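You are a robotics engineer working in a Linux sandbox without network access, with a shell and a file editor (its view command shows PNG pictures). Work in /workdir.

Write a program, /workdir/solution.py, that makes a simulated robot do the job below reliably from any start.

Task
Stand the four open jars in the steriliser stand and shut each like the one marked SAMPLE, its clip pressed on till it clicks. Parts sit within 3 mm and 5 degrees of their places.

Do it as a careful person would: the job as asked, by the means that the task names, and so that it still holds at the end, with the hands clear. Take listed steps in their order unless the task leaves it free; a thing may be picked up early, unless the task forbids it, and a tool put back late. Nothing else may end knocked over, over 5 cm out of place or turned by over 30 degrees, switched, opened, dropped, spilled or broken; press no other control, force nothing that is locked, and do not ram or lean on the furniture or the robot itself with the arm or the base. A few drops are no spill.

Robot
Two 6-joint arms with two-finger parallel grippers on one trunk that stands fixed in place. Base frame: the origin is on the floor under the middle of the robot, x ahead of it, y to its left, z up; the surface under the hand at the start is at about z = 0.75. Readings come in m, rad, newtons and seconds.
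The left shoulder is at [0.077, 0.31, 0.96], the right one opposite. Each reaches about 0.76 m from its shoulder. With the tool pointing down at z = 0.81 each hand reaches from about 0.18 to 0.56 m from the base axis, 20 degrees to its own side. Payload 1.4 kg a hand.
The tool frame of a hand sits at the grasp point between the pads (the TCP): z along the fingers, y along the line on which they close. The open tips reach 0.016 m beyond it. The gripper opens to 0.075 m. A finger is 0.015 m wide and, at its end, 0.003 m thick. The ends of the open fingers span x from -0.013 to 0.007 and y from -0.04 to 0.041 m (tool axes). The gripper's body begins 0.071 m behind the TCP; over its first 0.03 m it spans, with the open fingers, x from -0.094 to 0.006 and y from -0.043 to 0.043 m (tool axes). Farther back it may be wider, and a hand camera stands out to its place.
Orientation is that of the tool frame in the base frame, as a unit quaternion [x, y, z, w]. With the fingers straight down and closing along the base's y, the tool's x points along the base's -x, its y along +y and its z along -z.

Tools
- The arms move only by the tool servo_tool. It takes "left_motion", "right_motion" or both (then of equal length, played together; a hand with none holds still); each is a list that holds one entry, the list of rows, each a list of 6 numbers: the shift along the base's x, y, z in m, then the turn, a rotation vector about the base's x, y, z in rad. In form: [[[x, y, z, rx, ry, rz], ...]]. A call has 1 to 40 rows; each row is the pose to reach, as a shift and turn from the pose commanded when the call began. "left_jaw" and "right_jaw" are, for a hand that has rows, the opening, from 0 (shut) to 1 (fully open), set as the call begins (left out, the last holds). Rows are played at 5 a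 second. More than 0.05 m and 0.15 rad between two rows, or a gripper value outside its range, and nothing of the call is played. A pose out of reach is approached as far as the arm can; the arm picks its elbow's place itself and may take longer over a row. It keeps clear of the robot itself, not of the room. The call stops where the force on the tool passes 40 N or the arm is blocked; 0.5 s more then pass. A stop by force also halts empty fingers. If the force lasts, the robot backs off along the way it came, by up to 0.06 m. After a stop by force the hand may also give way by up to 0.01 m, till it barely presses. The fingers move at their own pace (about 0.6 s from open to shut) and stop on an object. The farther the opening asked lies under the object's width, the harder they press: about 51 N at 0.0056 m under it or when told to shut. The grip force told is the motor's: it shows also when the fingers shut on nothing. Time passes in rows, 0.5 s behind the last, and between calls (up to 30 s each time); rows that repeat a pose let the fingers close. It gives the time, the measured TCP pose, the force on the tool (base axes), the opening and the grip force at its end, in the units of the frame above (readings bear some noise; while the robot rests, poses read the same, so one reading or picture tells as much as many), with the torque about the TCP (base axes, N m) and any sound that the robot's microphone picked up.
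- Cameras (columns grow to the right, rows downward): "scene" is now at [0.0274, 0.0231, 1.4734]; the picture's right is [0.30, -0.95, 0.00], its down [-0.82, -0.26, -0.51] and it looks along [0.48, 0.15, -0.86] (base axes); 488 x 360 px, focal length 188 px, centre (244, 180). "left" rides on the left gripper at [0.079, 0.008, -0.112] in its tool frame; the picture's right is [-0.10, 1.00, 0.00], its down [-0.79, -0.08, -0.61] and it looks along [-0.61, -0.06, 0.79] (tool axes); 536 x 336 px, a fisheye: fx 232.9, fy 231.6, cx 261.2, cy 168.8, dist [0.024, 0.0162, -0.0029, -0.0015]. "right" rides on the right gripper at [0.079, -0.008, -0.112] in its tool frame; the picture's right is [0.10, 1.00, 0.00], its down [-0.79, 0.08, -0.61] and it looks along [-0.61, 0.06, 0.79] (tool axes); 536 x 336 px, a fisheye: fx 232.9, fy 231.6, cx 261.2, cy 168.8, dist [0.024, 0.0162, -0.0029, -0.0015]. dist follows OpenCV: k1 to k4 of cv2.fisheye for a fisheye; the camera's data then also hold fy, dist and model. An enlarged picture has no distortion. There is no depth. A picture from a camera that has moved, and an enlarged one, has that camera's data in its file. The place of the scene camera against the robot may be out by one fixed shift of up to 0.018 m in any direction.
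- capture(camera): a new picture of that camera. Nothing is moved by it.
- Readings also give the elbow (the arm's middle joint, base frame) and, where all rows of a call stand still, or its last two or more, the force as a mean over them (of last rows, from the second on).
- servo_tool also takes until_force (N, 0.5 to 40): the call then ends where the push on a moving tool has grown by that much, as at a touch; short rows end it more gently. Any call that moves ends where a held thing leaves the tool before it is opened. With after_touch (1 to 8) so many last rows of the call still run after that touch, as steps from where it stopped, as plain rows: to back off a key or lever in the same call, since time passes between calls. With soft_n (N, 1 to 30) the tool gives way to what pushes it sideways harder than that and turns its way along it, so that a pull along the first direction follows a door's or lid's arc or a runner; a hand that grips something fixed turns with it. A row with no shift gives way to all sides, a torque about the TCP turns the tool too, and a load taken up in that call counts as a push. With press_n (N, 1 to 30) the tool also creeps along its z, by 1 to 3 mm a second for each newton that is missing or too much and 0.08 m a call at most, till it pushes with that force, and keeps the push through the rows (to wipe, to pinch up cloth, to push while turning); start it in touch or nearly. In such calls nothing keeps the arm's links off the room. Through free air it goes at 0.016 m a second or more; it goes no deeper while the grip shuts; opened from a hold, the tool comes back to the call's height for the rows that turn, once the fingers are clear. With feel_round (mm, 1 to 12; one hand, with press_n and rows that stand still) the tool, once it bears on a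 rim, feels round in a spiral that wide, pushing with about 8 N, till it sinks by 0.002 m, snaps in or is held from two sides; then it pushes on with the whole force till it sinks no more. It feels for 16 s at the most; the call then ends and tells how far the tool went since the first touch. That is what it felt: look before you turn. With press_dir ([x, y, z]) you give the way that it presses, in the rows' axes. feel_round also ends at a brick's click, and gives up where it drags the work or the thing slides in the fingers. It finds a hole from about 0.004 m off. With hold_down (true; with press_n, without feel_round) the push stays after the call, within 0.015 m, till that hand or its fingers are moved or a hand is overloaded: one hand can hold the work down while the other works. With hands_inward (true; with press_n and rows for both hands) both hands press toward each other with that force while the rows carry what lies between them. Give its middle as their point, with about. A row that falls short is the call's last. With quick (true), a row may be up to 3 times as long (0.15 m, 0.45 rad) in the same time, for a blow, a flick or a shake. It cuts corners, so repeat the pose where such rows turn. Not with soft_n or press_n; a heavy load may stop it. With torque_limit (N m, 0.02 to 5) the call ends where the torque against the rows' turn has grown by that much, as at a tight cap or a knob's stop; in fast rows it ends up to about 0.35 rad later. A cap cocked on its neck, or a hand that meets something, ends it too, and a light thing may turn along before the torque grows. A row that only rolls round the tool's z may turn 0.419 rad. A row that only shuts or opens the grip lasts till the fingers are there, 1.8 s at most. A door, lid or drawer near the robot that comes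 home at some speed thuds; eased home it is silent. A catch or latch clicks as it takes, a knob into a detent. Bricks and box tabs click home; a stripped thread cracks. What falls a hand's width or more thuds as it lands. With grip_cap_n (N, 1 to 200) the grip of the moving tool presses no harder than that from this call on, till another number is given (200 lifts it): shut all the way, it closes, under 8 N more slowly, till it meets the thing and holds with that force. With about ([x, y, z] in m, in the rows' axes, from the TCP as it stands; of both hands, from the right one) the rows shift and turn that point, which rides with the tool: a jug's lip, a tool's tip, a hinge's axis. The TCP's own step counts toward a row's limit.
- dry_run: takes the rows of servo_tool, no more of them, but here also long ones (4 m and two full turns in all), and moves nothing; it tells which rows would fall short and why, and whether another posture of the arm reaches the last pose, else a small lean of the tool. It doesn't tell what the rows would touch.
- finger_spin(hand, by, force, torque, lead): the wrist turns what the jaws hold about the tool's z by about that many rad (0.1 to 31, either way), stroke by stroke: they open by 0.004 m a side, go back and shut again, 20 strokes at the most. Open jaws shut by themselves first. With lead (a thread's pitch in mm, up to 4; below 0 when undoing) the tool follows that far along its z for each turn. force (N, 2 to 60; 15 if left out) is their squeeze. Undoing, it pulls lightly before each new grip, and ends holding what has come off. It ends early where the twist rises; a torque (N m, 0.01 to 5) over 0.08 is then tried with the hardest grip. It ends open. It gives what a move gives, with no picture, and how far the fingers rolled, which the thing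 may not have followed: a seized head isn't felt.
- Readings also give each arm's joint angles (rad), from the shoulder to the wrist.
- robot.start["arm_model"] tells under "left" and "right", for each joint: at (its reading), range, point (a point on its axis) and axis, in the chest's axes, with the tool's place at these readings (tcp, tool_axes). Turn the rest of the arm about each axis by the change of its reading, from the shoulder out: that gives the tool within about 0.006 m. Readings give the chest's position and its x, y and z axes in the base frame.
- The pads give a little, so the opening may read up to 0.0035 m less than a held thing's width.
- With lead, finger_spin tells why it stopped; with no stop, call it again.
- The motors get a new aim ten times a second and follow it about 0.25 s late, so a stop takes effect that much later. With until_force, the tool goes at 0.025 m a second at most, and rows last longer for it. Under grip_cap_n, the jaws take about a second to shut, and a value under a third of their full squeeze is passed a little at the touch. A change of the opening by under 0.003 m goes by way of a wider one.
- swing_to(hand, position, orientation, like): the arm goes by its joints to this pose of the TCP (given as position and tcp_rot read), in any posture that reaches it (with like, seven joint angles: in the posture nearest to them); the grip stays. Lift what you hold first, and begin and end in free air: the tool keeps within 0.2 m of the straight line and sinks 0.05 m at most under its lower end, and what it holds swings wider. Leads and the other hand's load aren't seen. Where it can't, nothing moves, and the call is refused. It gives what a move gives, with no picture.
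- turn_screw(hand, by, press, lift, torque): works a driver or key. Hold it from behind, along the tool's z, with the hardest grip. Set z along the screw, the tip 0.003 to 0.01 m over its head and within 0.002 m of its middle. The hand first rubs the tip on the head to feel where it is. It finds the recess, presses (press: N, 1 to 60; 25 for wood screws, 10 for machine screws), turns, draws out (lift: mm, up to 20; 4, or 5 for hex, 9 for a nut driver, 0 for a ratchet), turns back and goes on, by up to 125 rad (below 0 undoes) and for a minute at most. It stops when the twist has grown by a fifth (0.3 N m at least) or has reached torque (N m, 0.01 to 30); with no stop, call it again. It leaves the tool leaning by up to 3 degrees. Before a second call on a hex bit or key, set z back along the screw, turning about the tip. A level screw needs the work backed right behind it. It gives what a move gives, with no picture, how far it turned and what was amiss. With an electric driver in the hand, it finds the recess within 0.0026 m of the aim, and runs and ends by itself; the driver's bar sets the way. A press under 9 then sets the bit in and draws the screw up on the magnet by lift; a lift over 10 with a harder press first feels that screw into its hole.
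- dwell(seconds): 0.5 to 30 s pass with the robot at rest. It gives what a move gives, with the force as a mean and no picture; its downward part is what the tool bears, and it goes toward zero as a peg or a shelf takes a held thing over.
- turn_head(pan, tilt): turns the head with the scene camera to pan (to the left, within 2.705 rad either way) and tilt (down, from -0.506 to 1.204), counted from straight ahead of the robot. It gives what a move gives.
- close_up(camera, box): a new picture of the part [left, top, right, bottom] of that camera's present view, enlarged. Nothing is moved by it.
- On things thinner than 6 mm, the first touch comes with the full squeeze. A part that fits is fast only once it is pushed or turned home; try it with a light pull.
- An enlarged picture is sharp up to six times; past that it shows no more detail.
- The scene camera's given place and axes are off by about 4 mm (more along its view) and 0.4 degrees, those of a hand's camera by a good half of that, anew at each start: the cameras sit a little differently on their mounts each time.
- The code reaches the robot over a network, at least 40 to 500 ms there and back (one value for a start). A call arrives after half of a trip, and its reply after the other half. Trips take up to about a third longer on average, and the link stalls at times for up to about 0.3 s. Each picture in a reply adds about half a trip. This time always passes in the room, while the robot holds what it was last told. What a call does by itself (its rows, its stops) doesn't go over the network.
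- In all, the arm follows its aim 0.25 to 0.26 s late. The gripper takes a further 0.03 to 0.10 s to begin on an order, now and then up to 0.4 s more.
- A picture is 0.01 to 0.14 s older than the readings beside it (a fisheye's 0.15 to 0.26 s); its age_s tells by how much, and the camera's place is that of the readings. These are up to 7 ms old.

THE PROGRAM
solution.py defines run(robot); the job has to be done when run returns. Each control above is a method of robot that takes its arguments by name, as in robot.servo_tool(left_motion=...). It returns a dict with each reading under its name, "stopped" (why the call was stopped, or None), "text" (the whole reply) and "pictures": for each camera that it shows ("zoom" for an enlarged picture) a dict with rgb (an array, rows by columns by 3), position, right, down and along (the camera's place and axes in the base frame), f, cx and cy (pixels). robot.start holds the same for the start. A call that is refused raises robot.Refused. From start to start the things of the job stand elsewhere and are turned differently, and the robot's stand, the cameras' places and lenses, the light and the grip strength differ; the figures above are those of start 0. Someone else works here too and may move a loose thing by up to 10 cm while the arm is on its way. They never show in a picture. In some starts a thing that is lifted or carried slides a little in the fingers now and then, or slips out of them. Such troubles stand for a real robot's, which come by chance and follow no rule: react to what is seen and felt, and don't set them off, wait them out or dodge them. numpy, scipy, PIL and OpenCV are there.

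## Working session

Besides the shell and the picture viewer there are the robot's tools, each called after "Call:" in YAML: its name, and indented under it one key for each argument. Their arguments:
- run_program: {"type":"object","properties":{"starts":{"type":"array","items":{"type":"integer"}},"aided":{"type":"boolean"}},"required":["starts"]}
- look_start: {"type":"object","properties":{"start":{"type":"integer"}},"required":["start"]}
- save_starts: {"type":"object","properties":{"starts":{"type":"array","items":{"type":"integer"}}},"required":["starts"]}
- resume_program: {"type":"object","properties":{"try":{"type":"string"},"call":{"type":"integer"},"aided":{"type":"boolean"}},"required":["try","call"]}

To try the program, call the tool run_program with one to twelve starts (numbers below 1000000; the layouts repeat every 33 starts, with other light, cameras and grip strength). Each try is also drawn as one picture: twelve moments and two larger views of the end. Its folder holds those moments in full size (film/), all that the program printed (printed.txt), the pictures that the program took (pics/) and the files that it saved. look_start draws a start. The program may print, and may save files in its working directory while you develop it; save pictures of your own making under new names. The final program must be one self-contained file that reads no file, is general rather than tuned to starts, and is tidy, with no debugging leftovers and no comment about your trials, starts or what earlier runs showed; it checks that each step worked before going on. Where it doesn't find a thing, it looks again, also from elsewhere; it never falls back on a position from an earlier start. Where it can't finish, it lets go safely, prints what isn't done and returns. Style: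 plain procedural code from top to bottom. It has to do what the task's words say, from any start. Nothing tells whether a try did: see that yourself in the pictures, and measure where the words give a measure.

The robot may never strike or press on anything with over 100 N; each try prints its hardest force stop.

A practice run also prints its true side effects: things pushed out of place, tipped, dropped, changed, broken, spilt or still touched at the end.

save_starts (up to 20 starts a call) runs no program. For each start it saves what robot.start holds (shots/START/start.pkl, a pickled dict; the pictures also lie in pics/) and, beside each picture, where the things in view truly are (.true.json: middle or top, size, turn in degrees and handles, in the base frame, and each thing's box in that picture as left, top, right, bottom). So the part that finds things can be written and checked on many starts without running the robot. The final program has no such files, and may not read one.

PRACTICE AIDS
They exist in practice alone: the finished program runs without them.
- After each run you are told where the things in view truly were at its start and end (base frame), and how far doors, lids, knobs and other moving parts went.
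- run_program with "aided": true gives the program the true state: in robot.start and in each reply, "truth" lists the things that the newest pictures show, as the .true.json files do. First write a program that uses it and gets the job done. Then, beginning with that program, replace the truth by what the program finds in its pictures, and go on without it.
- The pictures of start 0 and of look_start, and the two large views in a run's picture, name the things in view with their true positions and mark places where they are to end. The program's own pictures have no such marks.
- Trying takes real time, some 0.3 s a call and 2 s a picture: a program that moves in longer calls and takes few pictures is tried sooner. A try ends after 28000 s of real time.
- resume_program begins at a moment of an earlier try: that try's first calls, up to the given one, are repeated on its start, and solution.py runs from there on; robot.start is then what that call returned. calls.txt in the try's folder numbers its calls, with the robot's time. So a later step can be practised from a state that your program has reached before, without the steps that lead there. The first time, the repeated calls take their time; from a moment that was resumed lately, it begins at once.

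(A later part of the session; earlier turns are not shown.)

```bash
cd /workdir && wc -l src/*.py && cat src/80_handle.py
```

```text
   63 src/10_geometry.py
  236 src/20_arm.py
   56 src/30_camera.py
  165 src/40_shapes.py
   75 src/50_space.py
  161 src/60_calibration.py
  284 src/65_survey.py
  236 src/70_plan.py
  301 src/80_handle.py
  150 src/90_job.py
 1727 total
# ---------------------------------------------------------------- taking and putting down

WEIGHTS = {"jar": 1.5, "ring": 0.0, "lid": 0.3, "clip": 0.1}
# How far over its seat each part begins to slip over or into what is below it, and how far aside it may be there.
ENTRIES = {"jar": 0.022, "ring": 0.0095, "lid": 0.0065, "clip": 0.029}
LEEWAYS = {"jar": 0.0025, "ring": 0.0012, "lid": 0.0018, "clip": 0.0018}
LEAST_CLOSE_SUPPORT = {"jar": 0.36, "ring": 0.5, "lid": 0.36, "clip": 0.38}
OFF_CENTRE = 0.0017


def finger_clouds(arm):
    return [moved(tool_pose(arm), finger_points(arm["opening"], side)) for side in (1, -1)]


def spot(camera, world, arm, thing, reach):
    """Note the thing's pose as this hand picture shows it; False if it isn't within a few times this reach."""
    kind, cover = thing["kind"], silhouettes(camera, finger_clouds(arm))
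    seen = refit(camera, thing, reach, cover)
    others = [refit(camera, thing, 2 * reach, cover, 0.2)]
    if seen["support"] < LEAST_CLOSE_SUPPORT[kind] + 0.15:
        others.append(recognise(camera, kind, project(camera, landmark(thing)), grounds_of(world), cover))
    for other in others:
        seen = other if other["support"] > seen["support"] + 0.04 else seen
    if seen["support"] > LEAST_CLOSE_SUPPORT[kind]:
        thing.update(pose=seen["pose"], support=0.0, doubtful=False)
    return seen["support"] > LEAST_CLOSE_SUPPORT[kind]


def confirm(robot, world, arm, thing, reach):
    """Look at a thing with the hand camera from where that is, and forget the thing if it isn't there."""
    if spot(hand_view(robot, arm, landmark(thing), 0.06), world, arm, thing, reach):
        return True
    forget(world, thing)
    return False


def is_near(pose, other, distance, angle):
    step = step_between(pose, other)
    return np.linalg.norm(step[:3]) < distance and np.linalg.norm(step[3:]) < angle


def is_within(miss, aside, height):
    return np.linalg.norm(miss[:2]) < aside and abs(miss[2]) < height


def holding(arm):
    """Whether there is something between the fingers, which have been told to shut."""
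    return arm["opening"] > 0.002


def forget(world, thing):
    world["things"] = [other for other in world["things"] if other is not thing]
    world["lost"] = landmark(thing)


def let_go(robot, arm, hold, height):
    set_jaws(robot, arm, hold["opening"])
    arm["tip"], arm["load"] = np.eye(4), 0.0
    rise(robot, arm, height)


def reach_for(robot, world, arm, thing, hold):
    """Look at a thing from close by and bring the fingers into this hold on it.
    Gives the thing's pose in the tool frame then; None if they don't get there."""
    margins, thin = margins_of(heights_of(world, [thing])), thing["kind"] == "ring"
    for attempt in range(5):
        cost, planned, in_hand = best_grip(arm, hold, thing["pose"], margins)
        hover = max(0.035, points_of(thing)[:, 2].max() - moved(planned, hand_points(0))[:, 2].min() + 0.018)
        if not (np.isfinite(cost)
                and travel(robot, arm, hover_joints(arm, planned, hover), heights_of(world), opening=hold["opening"])):
            return None
        before = thing["pose"]
        if not confirm(robot, world, arm, thing, 0.005):
            world["disproved"].append(thing)
            return None
        trim = shift(z=sunk_by(thing, grounds_of(world)[0], 0.008))
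        thing["pose"], arm["origin"] = trim @ thing["pose"], arm["origin"] + trim[:3, 3]
        tool = thing["pose"] @ np.linalg.inv(before) @ planned
        if is_near(trim @ planned, tool, 0.005, 0.07 + 0.03 * attempt):
            miss = creep(robot, arm, shift(z=0.004 * thin) @ tool, 0.0015, 0.002)
            if thin and is_within(miss, 0.003, 0.004):
                miss = creep(robot, arm, shift(z=-0.002) @ tool, 0.005, 0.0015, tries=2) + [0, 0, 0.002]
            if is_within(miss, 0.0035, 0.003 + 0.001 * attempt):
                return shift(*miss @ tool[:3, :3] * [1, 0, 1]) @ in_hand
            rise(robot, arm, hover)
    return None


def take(robot, world, arm, thing, hold):
    """Grip a thing and lift it; False if it isn't in the fingers then."""
    in_hand = reach_for(robot, world, arm, thing, hold)
    if in_hand is None:
        return False
    if thing["kind"] == "ring":
        relax(robot, arm)
    set_jaws(robot, arm, 0)
    gripped = abs(arm["opening"] - hold["width"]) < hold["play"]
    if gripped:
        arm["tip"], arm["load"] = in_hand, WEIGHTS[thing["kind"]]
        rise(robot, arm, 0.03)
        gripped = holding(arm)
    thing["missed"] = 0 if gripped else thing["missed"] + 1
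    if not gripped:
        let_go(robot, arm, hold, 0.04)
    return gripped


def push(robot, world, arm, lid, hold, goal):
    """Push a lid along the table with the shut fingertips; whether it has come nearer to its goal."""
    way = (goal - lid["pose"])[:3, 3]
    if reach_for(robot, world, arm, lid, hold) is None:
        return False
    steps = np.linspace(0, way + unit(way) * (PUSH_GAP - FINGER_FRONT), 4)
    play(robot, arm, leg(arm, arm["command"], joints_for(arm, [shift(*step) for step in steps] @ tool_pose(arm)), 12))
    lid["pose"] = shift(*way) @ lid["pose"]
    goal = lid["pose"]
    rise(robot, arm, 0.045)
    return confirm(robot, world, arm, lid, 0.008) and is_near(lid["pose"], goal, np.linalg.norm(way) / 2, np.inf)


def held_part(camera, arm, kind, hold):
    """The pose of the part in the fingers, in the tool frame; None if the picture doesn't show it there."""
    tool, cover = tool_pose(arm), silhouettes(camera, finger_clouds(arm))
    slack, least = 0.1 if kind == "ring" else 0.03, LEAST_CLOSE_SUPPORT[kind]
    pinch, best = tool @ hold["pinch"], None
    for factor, roll, pitch in ((1, 0, 0), (2.5, 0, 0), (1.5, 0.3, 0), (1.5, -0.3, 0), (2, 0, 0.4), (2, 0, -0.4)):
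        if (roll or pitch) and least > LEAST_CLOSE_SUPPORT[kind] + 0.12:
            break
        guess = pinch @ turn("x", roll) @ turn("y", pitch) @ np.linalg.inv(pinch) @ tip_pose(arm)
        pose, support = fit_shape(camera, SHAPES[kind], guess, pinch,
                                  [0.003 * factor, 0.0006, 0.003 * factor, slack, 0.1 * factor, slack], cover)
        if support > least:
            best, least = np.linalg.inv(tool) @ pose, support + 0.04
    return best


def seat_view(robot, world, arm, point, seat):
    """A hand picture at the stand. Where it shows enough holes, they trim the arm's calibration for this seat."""
    camera = hand_view(robot, arm, point, 0.085)
    stand = stand_by_holes(camera, world["stand"])
    camera["trimmed"] = stand is not None
    if camera["trimmed"]:
        error = (stand @ np.linalg.inv(world["stand"]) @ seat - seat)[:3, 3]
        arm["origin"], camera["pose"] = arm["origin"] - error, shift(*-error) @ camera["pose"]
    return camera


def stack_foot(camera, stack, guess, clouds):
    """Where the picture shows the foot of a stack's axis; the guess if it doesn't."""
    foot = shift(*guess[:2, 3], PLATE)
    shape = np.concatenate([raised(SHAPES[part["kind"]], SEATS[part["kind"]]) for part in stack if part["kind"] != "clip"])
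    shape = shape[(shape[:, 2] > ENTRIES["jar"]) & (np.hypot(shape[:, 0], shape[:, 1]) < 0.0292)]
    spread = [0.0015, 0.0015, 0.0008] if camera["trimmed"] else [0.003, 0.003, 0.003]
    pose, support = fit_shape(camera, shape, foot, foot, [*spread, 0, 0, 0], silhouettes(camera, clouds))
    return (pose if support > 0.3 else foot)[:3, 3]


def press_home(robot, arm):
    """Press harder and harder till the clip clicks; whether it does."""
    for force in (4, 7, 10, 13, 16):
        arm["load"] = -force
        if arm["clicked"] or not play(robot, arm, eased(arm, [arm["command"], command_for(arm, arm["joints"])], 3)):
            break
    relax(robot, arm)
    return arm["clicked"]


def lower(robot, arm, kind, goal, seating, lenience):
    """Ease the part onto its goal; False if it comes out too far aside or a clip doesn't click.
    A ring is left over the jar's neck, which is in the way of the inner finger."""
    if seating:
        fingertips = moved(np.linalg.inv(arm["tip"]), hand_points(arm["opening"]))[:, 2].min()
        entry = shift(z=ENTRIES[kind] + 0.0025 - min(fingertips, 0)) @ goal
        if not is_within(creep(robot, arm, entry, 0.0008, 0.003), LEEWAYS[kind] * lenience, 0.006):
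            return False
        if kind == "ring":
            return True
    if not is_within(creep(robot, arm, shift(z=0.003) @ goal, 0.001, 0.002, tries=4), 0.004, 0.008) and seating:
        return False
    miss = creep(robot, arm, shift(z=-0.001) @ goal, 0.005, 0.0012, tries=2)
    if seating and kind == "clip":
        return is_within(miss, 0.0018 * lenience, 0.008) and press_home(robot, arm)
    return not seating or is_within(miss, 0.0025 * lenience, 0.004)


def handiest(arm, hold, goals, margins):
    """The goal, in any spin that comes to the same, at which the part in the fingers is easiest to let go of.
    The first one has the advantage; None if none will do."""
    goals = (goals[:, None] @ [turn("z", spin - hold["spins"][0]) for spin in hold["spins"]]).reshape(-1, 4, 4)
    costs = tool_costs(arm, goals @ np.linalg.inv(arm["tip"]), hold["opening"], margins)
    costs[1:] += 0.3
    return goals[np.argmin(costs)] if np.isfinite(costs).any() else None


def bring(robot, world, arm, thing, hold, goals, stack):
    """Carry the part to one of the goals, measure both there and ease it down; whether that worked."""
    kind, heights = thing["kind"], heights_of(world, [thing])
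    margins = margins_of(heights_of(world, [thing, *(stack or [])]))
    hover, taken = max(0.035, 0 if stack is None else ENTRIES[kind] + 0.02), arm["tip"]
    for attempt in range(6):
        goal = handiest(arm, hold, goals, margins)
        if goal is None:
            return False
        planned, origin = goal @ np.linalg.inv(arm["tip"]), arm["origin"]
        there = travel(robot, arm, hover_joints(arm, goal, hover), heights, moved(arm["tip"], SHAPES[kind][::7, :3]))
        if not holding(arm):
            return False
        middle = (landmark(dict(thing, pose=tip_pose(arm))) + goal[:3, 3]) / 2
        camera = hand_view(robot, arm, middle, 0.07) if stack is None else seat_view(robot, world, arm, middle, goal)
        in_hand = held_part(camera, arm, kind, hold)
        arm["tip"] = arm["tip"] if in_hand is None else in_hand
        if stack is not None and not is_near(taken, arm["tip"], 0.02, 0.25):
            return False
        if stack:
            foot = stack_foot(camera, stack, goal, [*finger_clouds(arm), points_of(dict(thing, pose=tip_pose(arm)))])
            goal = shift(*foot + [0, 0, SEATS[kind]] - goal[:3, 3]) @ goal
        goals, planned = goal[None], shift(*arm["origin"] - origin) @ planned
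        slack = 3 if stack is None and attempt else 1
        if there and is_near(planned, goal @ np.linalg.inv(arm["tip"]), 0.005 * slack, (0.06 + 0.01 * attempt) * slack):
            arm["clicked"] = False
            if lower(robot, arm, kind, goal, stack is not None, 1 + 0.15 * attempt) or arm["clicked"]:
                thing["pose"] = goal
                return True
            rise(robot, arm, hover)
    return False


def square_up(robot, world, arm, centre, way):
    """Shut the fingers round the flange of the jar in a cup, along this way if the arm can. That draws the jar
    to the cup's centre, and a ring that hangs on its neck with it."""
    tools = np.concatenate([centre @ hold["tools"] for hold in HOLDS["jar"] if hold["cost"] == 0])
    others = [part for part in sum(world["stacks"], world["things"]) if is_near(part["pose"], centre, 0.09, np.inf)]
    costs = tool_costs(arm, tools, FULL_OPENING, margins_of(heights_of(world, others)))
    tool = tools[np.argmin(costs - 10 * np.abs(tools[:, :2, 1] @ unit(way[:2])))]
    if np.isfinite(costs).any() and travel(robot, arm, hover_joints(arm, tool, 0.045), heights_of(world), opening=FULL_OPENING):
        origin = arm["origin"]
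        seat_view(robot, world, arm, centre[:3, 3] + [0, 0, 0.04], shift(z=SEATS["ring"]) @ centre)
        if np.linalg.norm(arm["origin"] - origin) > 0.002:
            arrive(robot, arm, hover_joints(arm, tool, 0.045))
        if is_within(creep(robot, arm, tool, 0.0008, 0.003), 0.002, 0.006):
            set_jaws(robot, arm, 0.056)
            set_jaws(robot, arm, FULL_OPENING)
        rise(robot, arm, 0.045)


def sits_well(robot, world, arm, thing, stack):
    """Look at a part that was left on a stack, set right what is askew; whether it sits as it should."""
    kind = thing["kind"]
    centre = min((world["stand"] @ shift(*place) for place in CUP_PLACES),
                 key=lambda centre: np.linalg.norm((centre - thing["pose"])[:2, 3]))
    for attempt in range(4):
        camera = seat_view(robot, world, arm, landmark(thing) - [0, 0, SEATS[kind] / 3], thing["pose"])
        foot = stack_foot(camera, [*stack, thing], thing["pose"], finger_clouds(arm))
        for part in stack:
            part["pose"] = shift(*(foot - part["pose"][:3, 3])[:2]) @ part["pose"]
        seat = foot + [0, 0, SEATS[kind]]
        thing["pose"] = shift(*seat - thing["pose"][:3, 3]) @ upright(thing["pose"])
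        if kind == "clip":
            return arm["clicked"]
        if not spot(camera, world, arm, thing, 0.003):
            forget(world, thing)
            return False
        askew, off_centre = thing["pose"][:3, 3] - seat, (foot - centre[:3, 3]) * camera["trimmed"]
        seated = np.linalg.norm(askew) < 0.0024 and thing["pose"][2, 2] > np.cos(0.06)
        hanging = kind == "ring" and not seated and np.linalg.norm(askew[:2]) < 0.008
        if attempt == 3 or not (hanging or seated and np.linalg.norm(off_centre[:2]) > OFF_CENTRE):
            break
        square_up(robot, world, arm, centre, askew + 0.01 * thing["pose"][:3, 2] if hanging else off_centre)
    return seated


def lay_aside(robot, world, arm, thing, hold):
    """Bring the part in the fingers down on a free spot or where it was; if need be, just as it hangs."""
    held = dict(thing, pose=tip_pose(arm))
    rests, drop = resting_poses(world, held, heights_of(world, [thing])), BOARD - points_of(held)[:, 2].min()
    as_it_hangs = [shift(*(rest - held["pose"])[:2, 3], drop) @ held["pose"] for rest in rests]
    for goals in ([*rests, thing["pose"]], as_it_hangs):
        if goals and holding(arm) and bring(robot, world, arm, thing, hold, np.array(goals), None):
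            break


def put(robot, world, arm, thing, hold, goal, stack):
    """Put the part down at its goal, which is a seat on a stack or else on the board; whether that worked."""
    brought = bring(robot, world, arm, thing, hold, goal[None], stack)
    if not brought and holding(arm):
        arm["misses"].append(arm["joints"])
        lay_aside(robot, world, arm, thing, hold)
    lost = not holding(arm)
    if lost:
        thing["pose"] = tip_pose(arm)
    elif thing["kind"] == "jar":
        relax(robot, arm)
        set_jaws(robot, arm, arm["opening"] + 0.005)
    let_go(robot, arm, hold, 0.04)
    if brought and stack is not None:
        return sits_well(robot, world, arm, thing, stack)
    if lost:
        forget(world, thing)
    return not lost and confirm(robot, world, arm, thing, 0.003) and brought
```

```bash
cd /workdir && cat src/90_job.py
```

```text
# ---------------------------------------------------------------- the job

# The heights to keep over while it isn't known where everything is.
UNKNOWN = np.full((len(MAP_X), len(MAP_Y)), 0.885, np.float32)
MOST_MOVES = 50
SEARCH_POINTS = level_grid(np.array([0.29, 0.46, 0.63]), np.arange(-0.4, 0.65, 0.17), BOARD).reshape(-1, 3)


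def missing(world):
    return sum(wanted(world, kind) for kind in RESTS)


def survey(robot, world):
    """Drop the loose things that the scene camera no longer shows where they were, and look for what is missing."""
    view = overview(robot, world["scene"])
    follow_stand(world, view)
    for thing in loose_parts(world):
        others = [points_of(other) for other in sum(world["stacks"], world["things"]) if other is not thing]
        nearer = in_front(view, others, landmark(thing))
        support = refit(view, thing, 0.002, silhouettes(view, nearer), tilt=0.03)["support"]
        if support < 0.7 * thing["support"]:
            forget(world, thing)
        thing["support"] = support
    find_things(world, view, world["cast"])


def look_toward(robot, arms, point):
    """Bring the nearer hand high over the table to where its camera sees a point; that arm, or None."""
    other, arm = sorted(arms, key=lambda arm: -np.linalg.norm(point - arm["base"]))
    for joints in viewpoints(arm, point)[:1]:
        park(robot, other, UNKNOWN)
        travel(robot, arm, joints, UNKNOWN, opening=FULL_OPENING)
        return arm
    return None


def inspect(robot, arms, world, things):
    """Look at these things with the hand cameras, and drop those that aren't there."""
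    for thing in things:
        arm, thing["doubtful"] = look_toward(robot, arms, landmark(thing)), False
        if arm and not confirm(robot, world, arm, thing, 0.005):
            world["disproved"].append(thing)


def search(robot, arms, world):
    """Look over the table with the hand cameras for what is missing, first where something was last lost."""
    for point in sorted([np.r_[world["lost"][:2], BOARD], *SEARCH_POINTS],
                        key=lambda point: np.linalg.norm(point[:2] - world["lost"][:2])):
        arm = look_toward(robot, arms, point) if missing(world) else None
        if arm:
            find_things(world, hand_view(robot, arm, point, 0.14), arm["cast"], finger_clouds(arm))


def take_stock(robot, arms, world, thorough):
    """Bring the world up to date; the hand cameras help with what is doubtful or newly missing, or with all."""
    if thorough:
        world["disproved"], world["unfound"] = [], 0
    for _ in range(3):
        survey(robot, world)
        doubtful = [thing for thing in loose_parts(world) if thorough or thing["doubtful"]]
        inspect(robot, arms, world, doubtful)
        searching, thorough = missing(world) > world["unfound"], False
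        if searching:
            search(robot, arms, world)
        world["unfound"] = missing(world)
        for arm in arms:
            park(robot, arm, UNKNOWN)
        if not searching:
            break


def cups_in_order(arms, world):
    """The cups, the farthest first, so that no hand has to reach over a finished jar."""
    places = moved(world["stand"], np.c_[CUP_PLACES, np.zeros(len(CUP_PLACES))])
    return np.argsort([-min(np.linalg.norm(place[:2] - arm["base"][:2]) for arm in arms) for place in places])


def next_seating(arms, world):
    """The next move toward a seat in the lowest layer that can be worked on; None if there is none."""
    moves = (plan_seating(arms, world, cup, kind) for layer, kind in enumerate(SEATS)
             for cup in cups_in_order(arms, world) if len(world["stacks"][cup]) == layer)
    return next(filter(None, moves), None)


def next_fetch(arms, world):
    """The easiest move that fetches something from behind the stand; None if there is none."""
    moves = (plan_clearing(arms, world, thing) for thing in loose_parts(world) if will_be_shut_in(arms, world, thing))
    return min(filter(None, moves), key=lambda move: move["cost"], default=None)


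def next_move(arms, world):
    """The next move, or None. What the jars would shut in is fetched before they go into the stand."""
    if any(world["stacks"]):
        return next_seating(arms, world) or next_fetch(arms, world)
    return next_fetch(arms, world) or next_seating(arms, world)


def carry_out(robot, world, move):
    """Take a thing and put it down; whether that worked."""
    arm, thing, stack, origin = move["arm"], move["thing"], move["stack"], move["arm"]["origin"]
    if move["hold"]["width"] == 0:
        worked = push(robot, world, arm, thing, move["hold"], move["goal"])
    else:
        worked = (take(robot, world, arm, thing, move["hold"])
                  and put(robot, world, arm, thing, move["hold"], move["goal"], stack))
    if not worked:
        arm["misses"].append(arm["joints"])
    elif stack is not None:
        forget(world, thing)
        stack.append(thing)
    arm["origin"] = origin
    park(robot, arm, heights_of(world))
    return worked


def undone(world):
    """The parts that aren't in their places yet."""
    return [f"the {kind} at cup {cup + 1}" for cup, stack in enumerate(world["stacks"]) for kind in list(SEATS)[len(stack):]]


def work(robot, arms, world):
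    """Make one move after another, looking at the table before each, till there is none left."""
    stuck = False
    for _ in range(MOST_MOVES):
        take_stock(robot, arms, world, thorough=stuck)
        move = next_move(arms, world)
        if move:
            carry_out(robot, world, move)
        if not undone(world) or stuck and not move:
            break
        stuck = not move


def run(robot):
    arms = new_arms(robot.start)
    for arm in arms:
        park(robot, arm, UNKNOWN)
    world = first_look(robot)
    if world is None:
        print("Nothing is done: the steriliser stand is not to be seen.")
        return
    for arm in arms:
        calibrated = calibrate(robot, arm, world["stand"], UNKNOWN)
        park(robot, arm, UNKNOWN)
        if not calibrated:
            print(f"Nothing is done: the {arm['name']} hand's camera doesn't show the stand and the fingers.")
            return
    work(robot, arms, world)
    if undone(world):
        print("Not in place:", ", ".join(undone(world)))
```

```bash
cd /workdir && cat src/10_geometry.py src/20_arm.py src/30_camera.py
```

```text
"""Stand four jars in the steriliser stand and shut each with a ring, a lid and a clip.

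The scene camera finds the parts. Each arm is calibrated on the stand's grid of holes.
The hand cameras measure every part before it is gripped, in the fingers, and once it is put down.
Poses are 4 x 4 matrices in the base frame; lengths are in metres and angles in radians.
"""
from contextlib import suppress
from itertools import product

import cv2
import numpy as np
from scipy.optimize import least_squares
from scipy.spatial import cKDTree
from scipy.spatial.transform import Rotation

# ---------------------------------------------------------------- poses

DOWN = np.diag([-1.0, 1.0, -1.0, 1.0])


def shift(x=0.0, y=0.0, z=0.0):
    pose = np.eye(4)
    pose[:3, 3] = x, y, z
    return pose


def turn(axis, angle):
    i, j = {"x": (1, 2), "y": (2, 0), "z": (0, 1)}[axis]
    pose = np.eye(4)
    pose[i, i] = pose[j, j] = np.cos(angle)
    pose[j, i], pose[i, j] = np.sin(angle), -np.sin(angle)
    return pose


def as_pose(steps):
    """The poses of 6-vectors that hold a shift and a rotation vector."""
    steps = np.array(steps, float)
    poses = np.tile(np.eye(4), steps.shape[:-1] + (1, 1))
    poses[..., :3, :3] = Rotation.from_rotvec(steps[..., 3:]).as_matrix()
    poses[..., :3, 3] = steps[..., :3]
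    return poses


def step_between(start, end):
    """The shift and rotation vector, in base axes, that lead from one pose to another."""
    rotation = Rotation.from_matrix(end[:3, :3] @ start[:3, :3].T)
    return np.r_[end[:3, 3] - start[:3, 3], rotation.as_rotvec()]


def moved(poses, points):
    """Points given in the frame of each pose, in the outer frame."""
    return np.asarray(points) @ np.swapaxes(poses[..., :3, :3], -1, -2) + poses[..., None, :3, 3]


def upright(pose):
    """The pose turned about its origin by the least angle that makes its z point up."""
    axis = np.cross(pose[:3, 2], [0, 0, 1])
    angle = np.arccos(np.clip(pose[2, 2], -1, 1))
    result = as_pose(np.r_[pose[:3, 3], axis * angle / (np.linalg.norm(axis) + 1e-12)])
    result[:3, :3] = result[:3, :3] @ pose[:3, :3]
    return result


# ---------------------------------------------------------------- arms

UPPER_ARM, FOREARM, ELBOW_OFFSET, WRIST_LINK = 0.264, 0.245, 0.06, 0.074
WRIST_TO_TCP = shift(0.044, 0, 0.1663)
JOINT_LOW = np.array([-2.5, -1.5, 0.56, -1.5, -1.5, -2.03])
JOINT_HIGH = np.array([2.5, 2.0, 3.0, 1.5, 1.5, 2.03])
SHOULDER, ELBOW, PITCH = 1, 2, 3
# With an elbow straighter than this, friction reads as a great force when the hand moves out or in.
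STRETCHED = 0.86
FULL_OPENING = 0.075
# Every joint ends a move turning the same way, so that its friction lag and backlash stay the same.
SENSE = np.array([1, 1, 1, -1, -1, 1])
RUN_UP = np.array([0.012, 0.02, 0.02, 0.025, 0.02, 0.02])
# How far the command turns back before a joint does, and how that and its lag grow with the hand's lever.
BAND = np.array([0.016, 0.017, 0.03, 0.04, 0.036, 0.029])
BAND_PER_LEVER = np.array([0, 0.105, 0, 0, 0, 0])
LAG_PER_LEVER = np.array([0, 0.042, 0, 0, 0, 0])
STIFFNESS = np.array([35.0, 55.0, 45.0, 8.0, 8.0, 8.0])
POSE_WEIGHTS = np.array([1, 1, 1, 0.05, 0.05, 0.03]) * 1000


def new_arms(start):
    arms = []
    for name, side in (("left", 1), ("right", -1)):
        arm = {"name": name, "side": side, "both": arms, "base": np.array([0.06, 0.3 * side, 0.96]),
               "origin": np.zeros(3), "offsets": np.zeros(6), "lens": start["pictures"][name],
               "lag": np.array([0.008, 0.007, 0.013, -0.022, -0.019, 0.015]),
               "load": 0.0, "tip": np.eye(4), "clicked": False, "misses": []}
        take_readings(arm, start)
        arm["command"] = arm["joints"]
        arm["mount"] = np.linalg.inv(forward(arm, arm["joints"])) @ camera_of(arm["lens"])["pose"]
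        arms.append(arm)
    return arms


def forward(arm, joints):
    """The tool pose as the robot reckons it from azimuth, shoulder, elbow, pitch, roll and spin."""
    azimuth, shoulder, elbow, pitch, roll, spin = joints
    return (shift(*arm["base"]) @ turn("z", azimuth) @ shift(x=0.02)
            @ turn("y", shoulder) @ shift(z=UPPER_ARM)
            @ turn("y", elbow - np.pi / 2) @ shift(FOREARM, 0, ELBOW_OFFSET)
            @ turn("y", pitch - np.pi / 2) @ shift(z=-WRIST_LINK)
            @ turn("x", roll) @ turn("z", spin) @ DOWN @ WRIST_TO_TCP)


def tool_pose(arm, joints=None):
    """Where the tool truly is, by the arm's calibration."""
    joints = arm["joints"] if joints is None else joints
    return shift(*arm["origin"]) @ forward(arm, joints + arm["offsets"])


def tip_pose(arm, joints=None):
    """Where the part in the fingers is, or the tool if they are empty."""
    return tool_pose(arm, joints) @ arm["tip"]


def joints_for(arm, poses, straightest=0.3):
    """The inverse of tool_pose for a stack of poses; one that needs a straighter elbow is drawn in level."""
    wrists = poses @ np.linalg.inv(WRIST_TO_TCP) @ DOWN
    x, y, z = (wrists[:, :3, 3] - arm["base"] - arm["origin"]).T
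    azimuth = np.arctan2(y, x)
    hands = Rotation.from_euler("z", -azimuth[:, None]) * Rotation.from_matrix(wrists[:, :3, :3])
    tilt, roll, spin = hands.as_euler("YXZ").T
    out, up = np.hypot(x, y) - 0.02 + WRIST_LINK * np.sin(tilt), z + WRIST_LINK * np.cos(tilt)
    lower, crook = np.hypot(FOREARM, ELBOW_OFFSET), np.arctan2(ELBOW_OFFSET, FOREARM)
    farthest = UPPER_ARM**2 + lower**2 + 2 * UPPER_ARM * lower * np.cos(straightest - crook)
    out = np.minimum(out, np.sqrt(np.maximum(farthest - up**2, 0)))
    bend = np.arccos(np.clip((out**2 + up**2 - UPPER_ARM**2 - lower**2) / (2 * UPPER_ARM * lower), -1, 1))
    shoulder = np.arctan2(out, up) - np.arctan2(lower * np.sin(bend), UPPER_ARM + lower * np.cos(bend))
    elbow = bend + crook
    return np.c_[azimuth, shoulder, elbow, tilt - shoulder - elbow + np.pi, roll, spin] - arm["offsets"]


def room_in_joints(joints):
    return np.minimum(joints - JOINT_LOW, JOINT_HIGH - joints).min(axis=-1)


def tool_jacobian(arm, joints):
    pose = forward(arm, joints)
    return np.array([step_between(pose, forward(arm, joints + step)) for step in np.eye(6) * 1e-5]).T / 1e-5


def take_readings(arm, reply):
    """Note the opening and the joints; the finer reading of the TCP refines the rounded angles."""
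    name, side = arm["name"], arm["side"]
    angles = np.delete(reply[name + "_joint angles"], 2)
    joints = (angles - [0, 0, 0, 0, np.pi / 2, 0]) * [-side, 1, 1, 1, side, side]
    rest = reply[name + "_position"] - forward(arm, joints)[:3, 3]
    levers = tool_jacobian(arm, joints)[:3]
    arm["joints"] = joints + levers.T @ np.linalg.solve(levers @ levers.T + 0.005 * np.eye(3), rest)
    arm["opening"] = reply[name + "_gripper_width"]


def anchor(robot, arm, joints):
    """Command the arm outright to these joints nearby, so that later rows count from a known pose."""
    pose, side = forward(arm, joints), arm["side"]
    angles = np.insert(joints * [-side, 1, 1, 1, side, side] + [0, 0, 0, 0, np.pi / 2, 0], 2, 0)
    arm["command"] = joints
    with suppress(robot.Refused):
        take_readings(arm, robot.swing_to(hand=arm["name"], position=pose[:3, 3].tolist(), like=angles.tolist(),
                                          orientation=Rotation.from_matrix(pose[:3, :3]).as_quat().tolist()))


def eased(arm, waypoints, softness):
    """Rows of joints through the waypoints. Speed builds up and dies down over so many rows,
    because the soft joints overshoot a sudden stop."""
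    waypoints = np.concatenate([np.linspace(*pair, int(np.abs(pair[1] - pair[0]).max() / 0.1) + 1, endpoint=False)
                                for pair in zip(waypoints, waypoints[1:])] + [waypoints[-1:]])
    poses = [forward(arm, joints) for joints in waypoints]
    steps = np.array([step_between(*pair) for pair in zip(poses, poses[1:])])
    lengths = np.maximum(np.linalg.norm(steps[:, :3], axis=1) / 0.04, np.linalg.norm(steps[:, 3:], axis=1) / 0.12)
    marks = np.r_[0, np.cumsum(lengths + 1e-6)]
    speeds = np.convolve(np.ones(int(marks[-1]) + 1), np.hanning(softness + 2)[1:-1])
    times = np.cumsum(speeds) / speeds.sum() * marks[-1]
    return list(np.array([np.interp(times, marks, column) for column in waypoints.T]).T)


def play(robot, arm, rows, opening=None):
    """Command these rows of joints, and the opening if one is given; False if the arm doesn't get there.
    A stop leaves both arms commanded to where they are."""
    options = {} if opening is None else {arm["name"] + "_jaw": float(np.clip(opening / FULL_OPENING, 0, 1))}
    for part in np.array_split(np.array(rows), (len(rows) + 39) // 40):
        start = forward(arm, arm["command"])
        options[arm["name"] + "_motion"] = [[step_between(start, forward(arm, row)).tolist() for row in part]]
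        try:
            reply = robot.servo_tool(**options)
        except robot.Refused:
            return False
        arm["command"] = part[-1]
        take_readings(arm, reply)
        arm["clicked"] |= any(sound in reply["text"].partition("heard:")[2] for sound in ("click", "snap"))
        if reply["stopped"]:
            for each in arm["both"]:
                take_readings(each, reply)
                each["command"] = each["joints"]
            return False
        if np.abs(arm["command"] - arm["joints"]).max() > 0.13 and arm["load"] >= 0:
            anchor(robot, arm, arm["joints"])
            return False
    return True


def one_way_step(arm, joints, target, sense, least, still=(ELBOW,)):
    """The joint step nearest to the target in which each joint turns in its sense by at least so much.
    Some stay still, above all the elbow, which moves in jerks."""
    turns, least = np.delete(np.diag(sense), still, axis=0), np.delete(least, still)

    def error(sizes):
        return np.r_[step_between(tip_pose(arm, joints + sizes @ turns), target) * POSE_WEIGHTS, sizes]

    return least_squares(error, least + 0.005, bounds=(least, np.inf), x_scale=0.01, ftol=1e-4).x @ turns


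def hover_joints(arm, target, height):
    """Joints about this high over a target, from which all joints reach it in their sense."""
    joints = joints_for(arm, (target @ np.linalg.inv(arm["tip"]))[None])[0]
    return joints + one_way_step(arm, joints, shift(z=height) @ target, -SENSE, RUN_UP)


def command_for(arm, joints, drive=1.0):
    """The command that leaves the joints here, with the load in hand. A joint's drive is 1 where it comes
    in its sense, -1 where it comes against it, and 0 where it is to stay slack."""
    levers = -tool_jacobian(arm, joints)[2]
    lag = arm["lag"] + levers * (LAG_PER_LEVER - arm["load"] / STIFFNESS)
    return joints + lag - SENSE * (BAND + np.abs(levers) * BAND_PER_LEVER) * (1 - drive) / 2


def leg(arm, command, path, softness):
    """Rows that lead from a command along a path of joints, with each joint's friction taken up."""
    drives = np.tanh(np.diff(path, axis=0) * SENSE / 0.004)
    commands = np.array([command_for(arm, *pair) for pair in zip(path, np.r_[drives[:1], drives])])
    commands[0] = command + 0.7 * (commands[0] - command)
    return eased(arm, [command, commands[0]], 1) + eased(arm, commands, softness)


def legs_between(arm, start, end):
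    """Rows from one place to another; at full stretch, the joint that lifts the hand turns before the other."""
    change = (end - start)[[SHOULDER, ELBOW]]
    if min(start[ELBOW], end[ELBOW]) > STRETCHED - 0.06 or change.prod() > 0:
        return leg(arm, arm["command"], [start, end], 7)
    corner = start.copy()
    corner[[SHOULDER, ELBOW]] += np.minimum(change, 0)
    corner[PITCH] = min(corner[PITCH] - change.min(), JOINT_HIGH[PITCH])
    rows = leg(arm, arm["command"], [start, corner], 6)
    return rows + leg(arm, rows[-1], [corner, end], 7)


def arrive(robot, arm, joints):
    """Go to these joints with a short run-up, and learn how far they lag."""
    behind = joints - SENSE * RUN_UP
    rows = legs_between(arm, arm["joints"], behind)
    if not play(robot, arm, rows + leg(arm, rows[-1], [behind, joints], 6)):
        return False
    arm["lag"] = arm["lag"] + np.clip(arm["command"] - command_for(arm, arm["joints"]), -0.02, 0.02) * 0.4
    return True


def creep(robot, arm, target, aside, above, tries=6):
    """Come down on the target from a hover and nudge the tip till it is no farther aside of it or above it
    than this, or till it has gone astray. Gives the way that is left, which is endless if the arm is stopped."""
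    extra = np.zeros(6)
    for attempt in range(tries):
        miss = step_between(tip_pose(arm), target)[:3]
        far, low, wide = miss[2] < -0.02, -miss[2] < above, np.linalg.norm(miss[:2])
        if low and wide < aside or miss[2] > 0.003 or attempt and wide > 0.006:
            break
        aim = shift(z=0.009 if far else -miss[2] if low else above / 3) @ target
        step = one_way_step(arm, arm["joints"], aim, SENSE, np.zeros(6), [SHOULDER, ELBOW] if low else [ELBOW])
        driven = np.abs(step) > 0.001
        if not driven.any():
            break
        drive = np.where(driven, 1, np.insert(np.full(5, 0.4), ELBOW, 0))
        command = command_for(arm, arm["joints"] + step, drive) + extra * driven
        if not play(robot, arm, eased(arm, [arm["command"], command], 9 if far else 6)):
            return np.full(3, np.inf)
        extra[driven] = np.clip(command - command_for(arm, arm["joints"]), -0.02, 0.02)[driven]
    return step_between(tip_pose(arm), target)[:3]


def rise(robot, arm, height):
    """Go straight up."""
    step = one_way_step(arm, arm["joints"], shift(z=height) @ tip_pose(arm), -SENSE, np.zeros(6))
    play(robot, arm, leg(arm, arm["command"], [arm["joints"], arm["joints"] + step], 6))


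def relax(robot, arm):
    """Take all strain off the joints, so that the hand doesn't spring when it lets go."""
    arm["load"] = 0.0
    play(robot, arm, eased(arm, [arm["command"], command_for(arm, arm["joints"], 0)], 4))


def set_jaws(robot, arm, opening):
    """Open or shut the fingers where they are."""
    play(robot, arm, [arm["command"]] * 5, opening)


# ---------------------------------------------------------------- pictures

def camera_of(picture, pose=None):
    """A picture as a pinhole camera, at the given pose or else at the one that came with it."""
    if pose is None:
        pose = shift(*picture["position"])
        axes = np.array([picture["right"], picture["down"], picture["along"]]).T
        pose[:3, :3] = Rotation.from_matrix(axes).as_matrix()
    return {"pose": pose, "f": picture["f"], "centre": np.array([picture["cx"], picture["cy"]]),
            "rgb": picture["rgb"]}


def project(camera, points):
    local = (points - camera["pose"][:3, 3]) @ camera["pose"][:3, :3]
    return local[..., :2] / np.maximum(local[..., 2:], 1e-3) * camera["f"] + camera["centre"]


def on_level(camera, pixels, height):
    """The points at this height that the pixels show."""
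    rays = np.c_[(pixels - camera["centre"]) / camera["f"], np.ones(len(pixels))] @ camera["pose"][:3, :3].T
    return camera["pose"][:3, 3] + rays * (height - camera["pose"][2, 3]) / rays[:, 2:]


def sample(image, pixels):
    pixels = (pixels - 0.5).astype(np.float32)
    return cv2.remap(image, pixels[..., 0], pixels[..., 1], cv2.INTER_LINEAR, borderMode=cv2.BORDER_REPLICATE)


def level_grid(xs, ys, height):
    return np.stack(np.broadcast_arrays(xs[:, None], ys[None, :], height), axis=-1)


def close_up(robot, name, lens, pose, middle, half):
    size = np.array(lens["rgb"].shape[1::-1])
    middle = np.clip(middle, half, size - half)
    box = np.r_[middle - half, middle + half].tolist()
    return camera_of(robot.close_up(camera=name, box=box)["pictures"]["zoom"], pose)


def scene_view(robot, scene, point, focal):
    """An enlarged scene picture round a point, with this focal length."""
    half = np.array(scene["rgb"].shape[1::-1]) / 2 * scene["f"] / focal
    return close_up(robot, "scene", scene, scene["pose"], project(scene, np.asarray(point)), half)


def hand_view(robot, arm, point, radius):
    """An enlarged hand picture that shows this much round a point, taken once the arm has come to rest."""
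    play(robot, arm, [arm["command"]])
    pose, lens = tool_pose(arm) @ arm["mount"], arm["lens"]
    local = (point - pose[:3, 3]) @ pose[:3, :3]
    aside = np.linalg.norm(local[:2]) + 1e-9
    middle = local[:2] / aside * np.arctan2(aside, local[2]) * lens["f"] + [lens["cx"], lens["cy"]]
    half = np.clip(np.arctan2(radius, np.linalg.norm(local)) * lens["f"], 45, 120)
    return close_up(robot, arm["name"], lens, pose, middle, np.array([half, half]))
```

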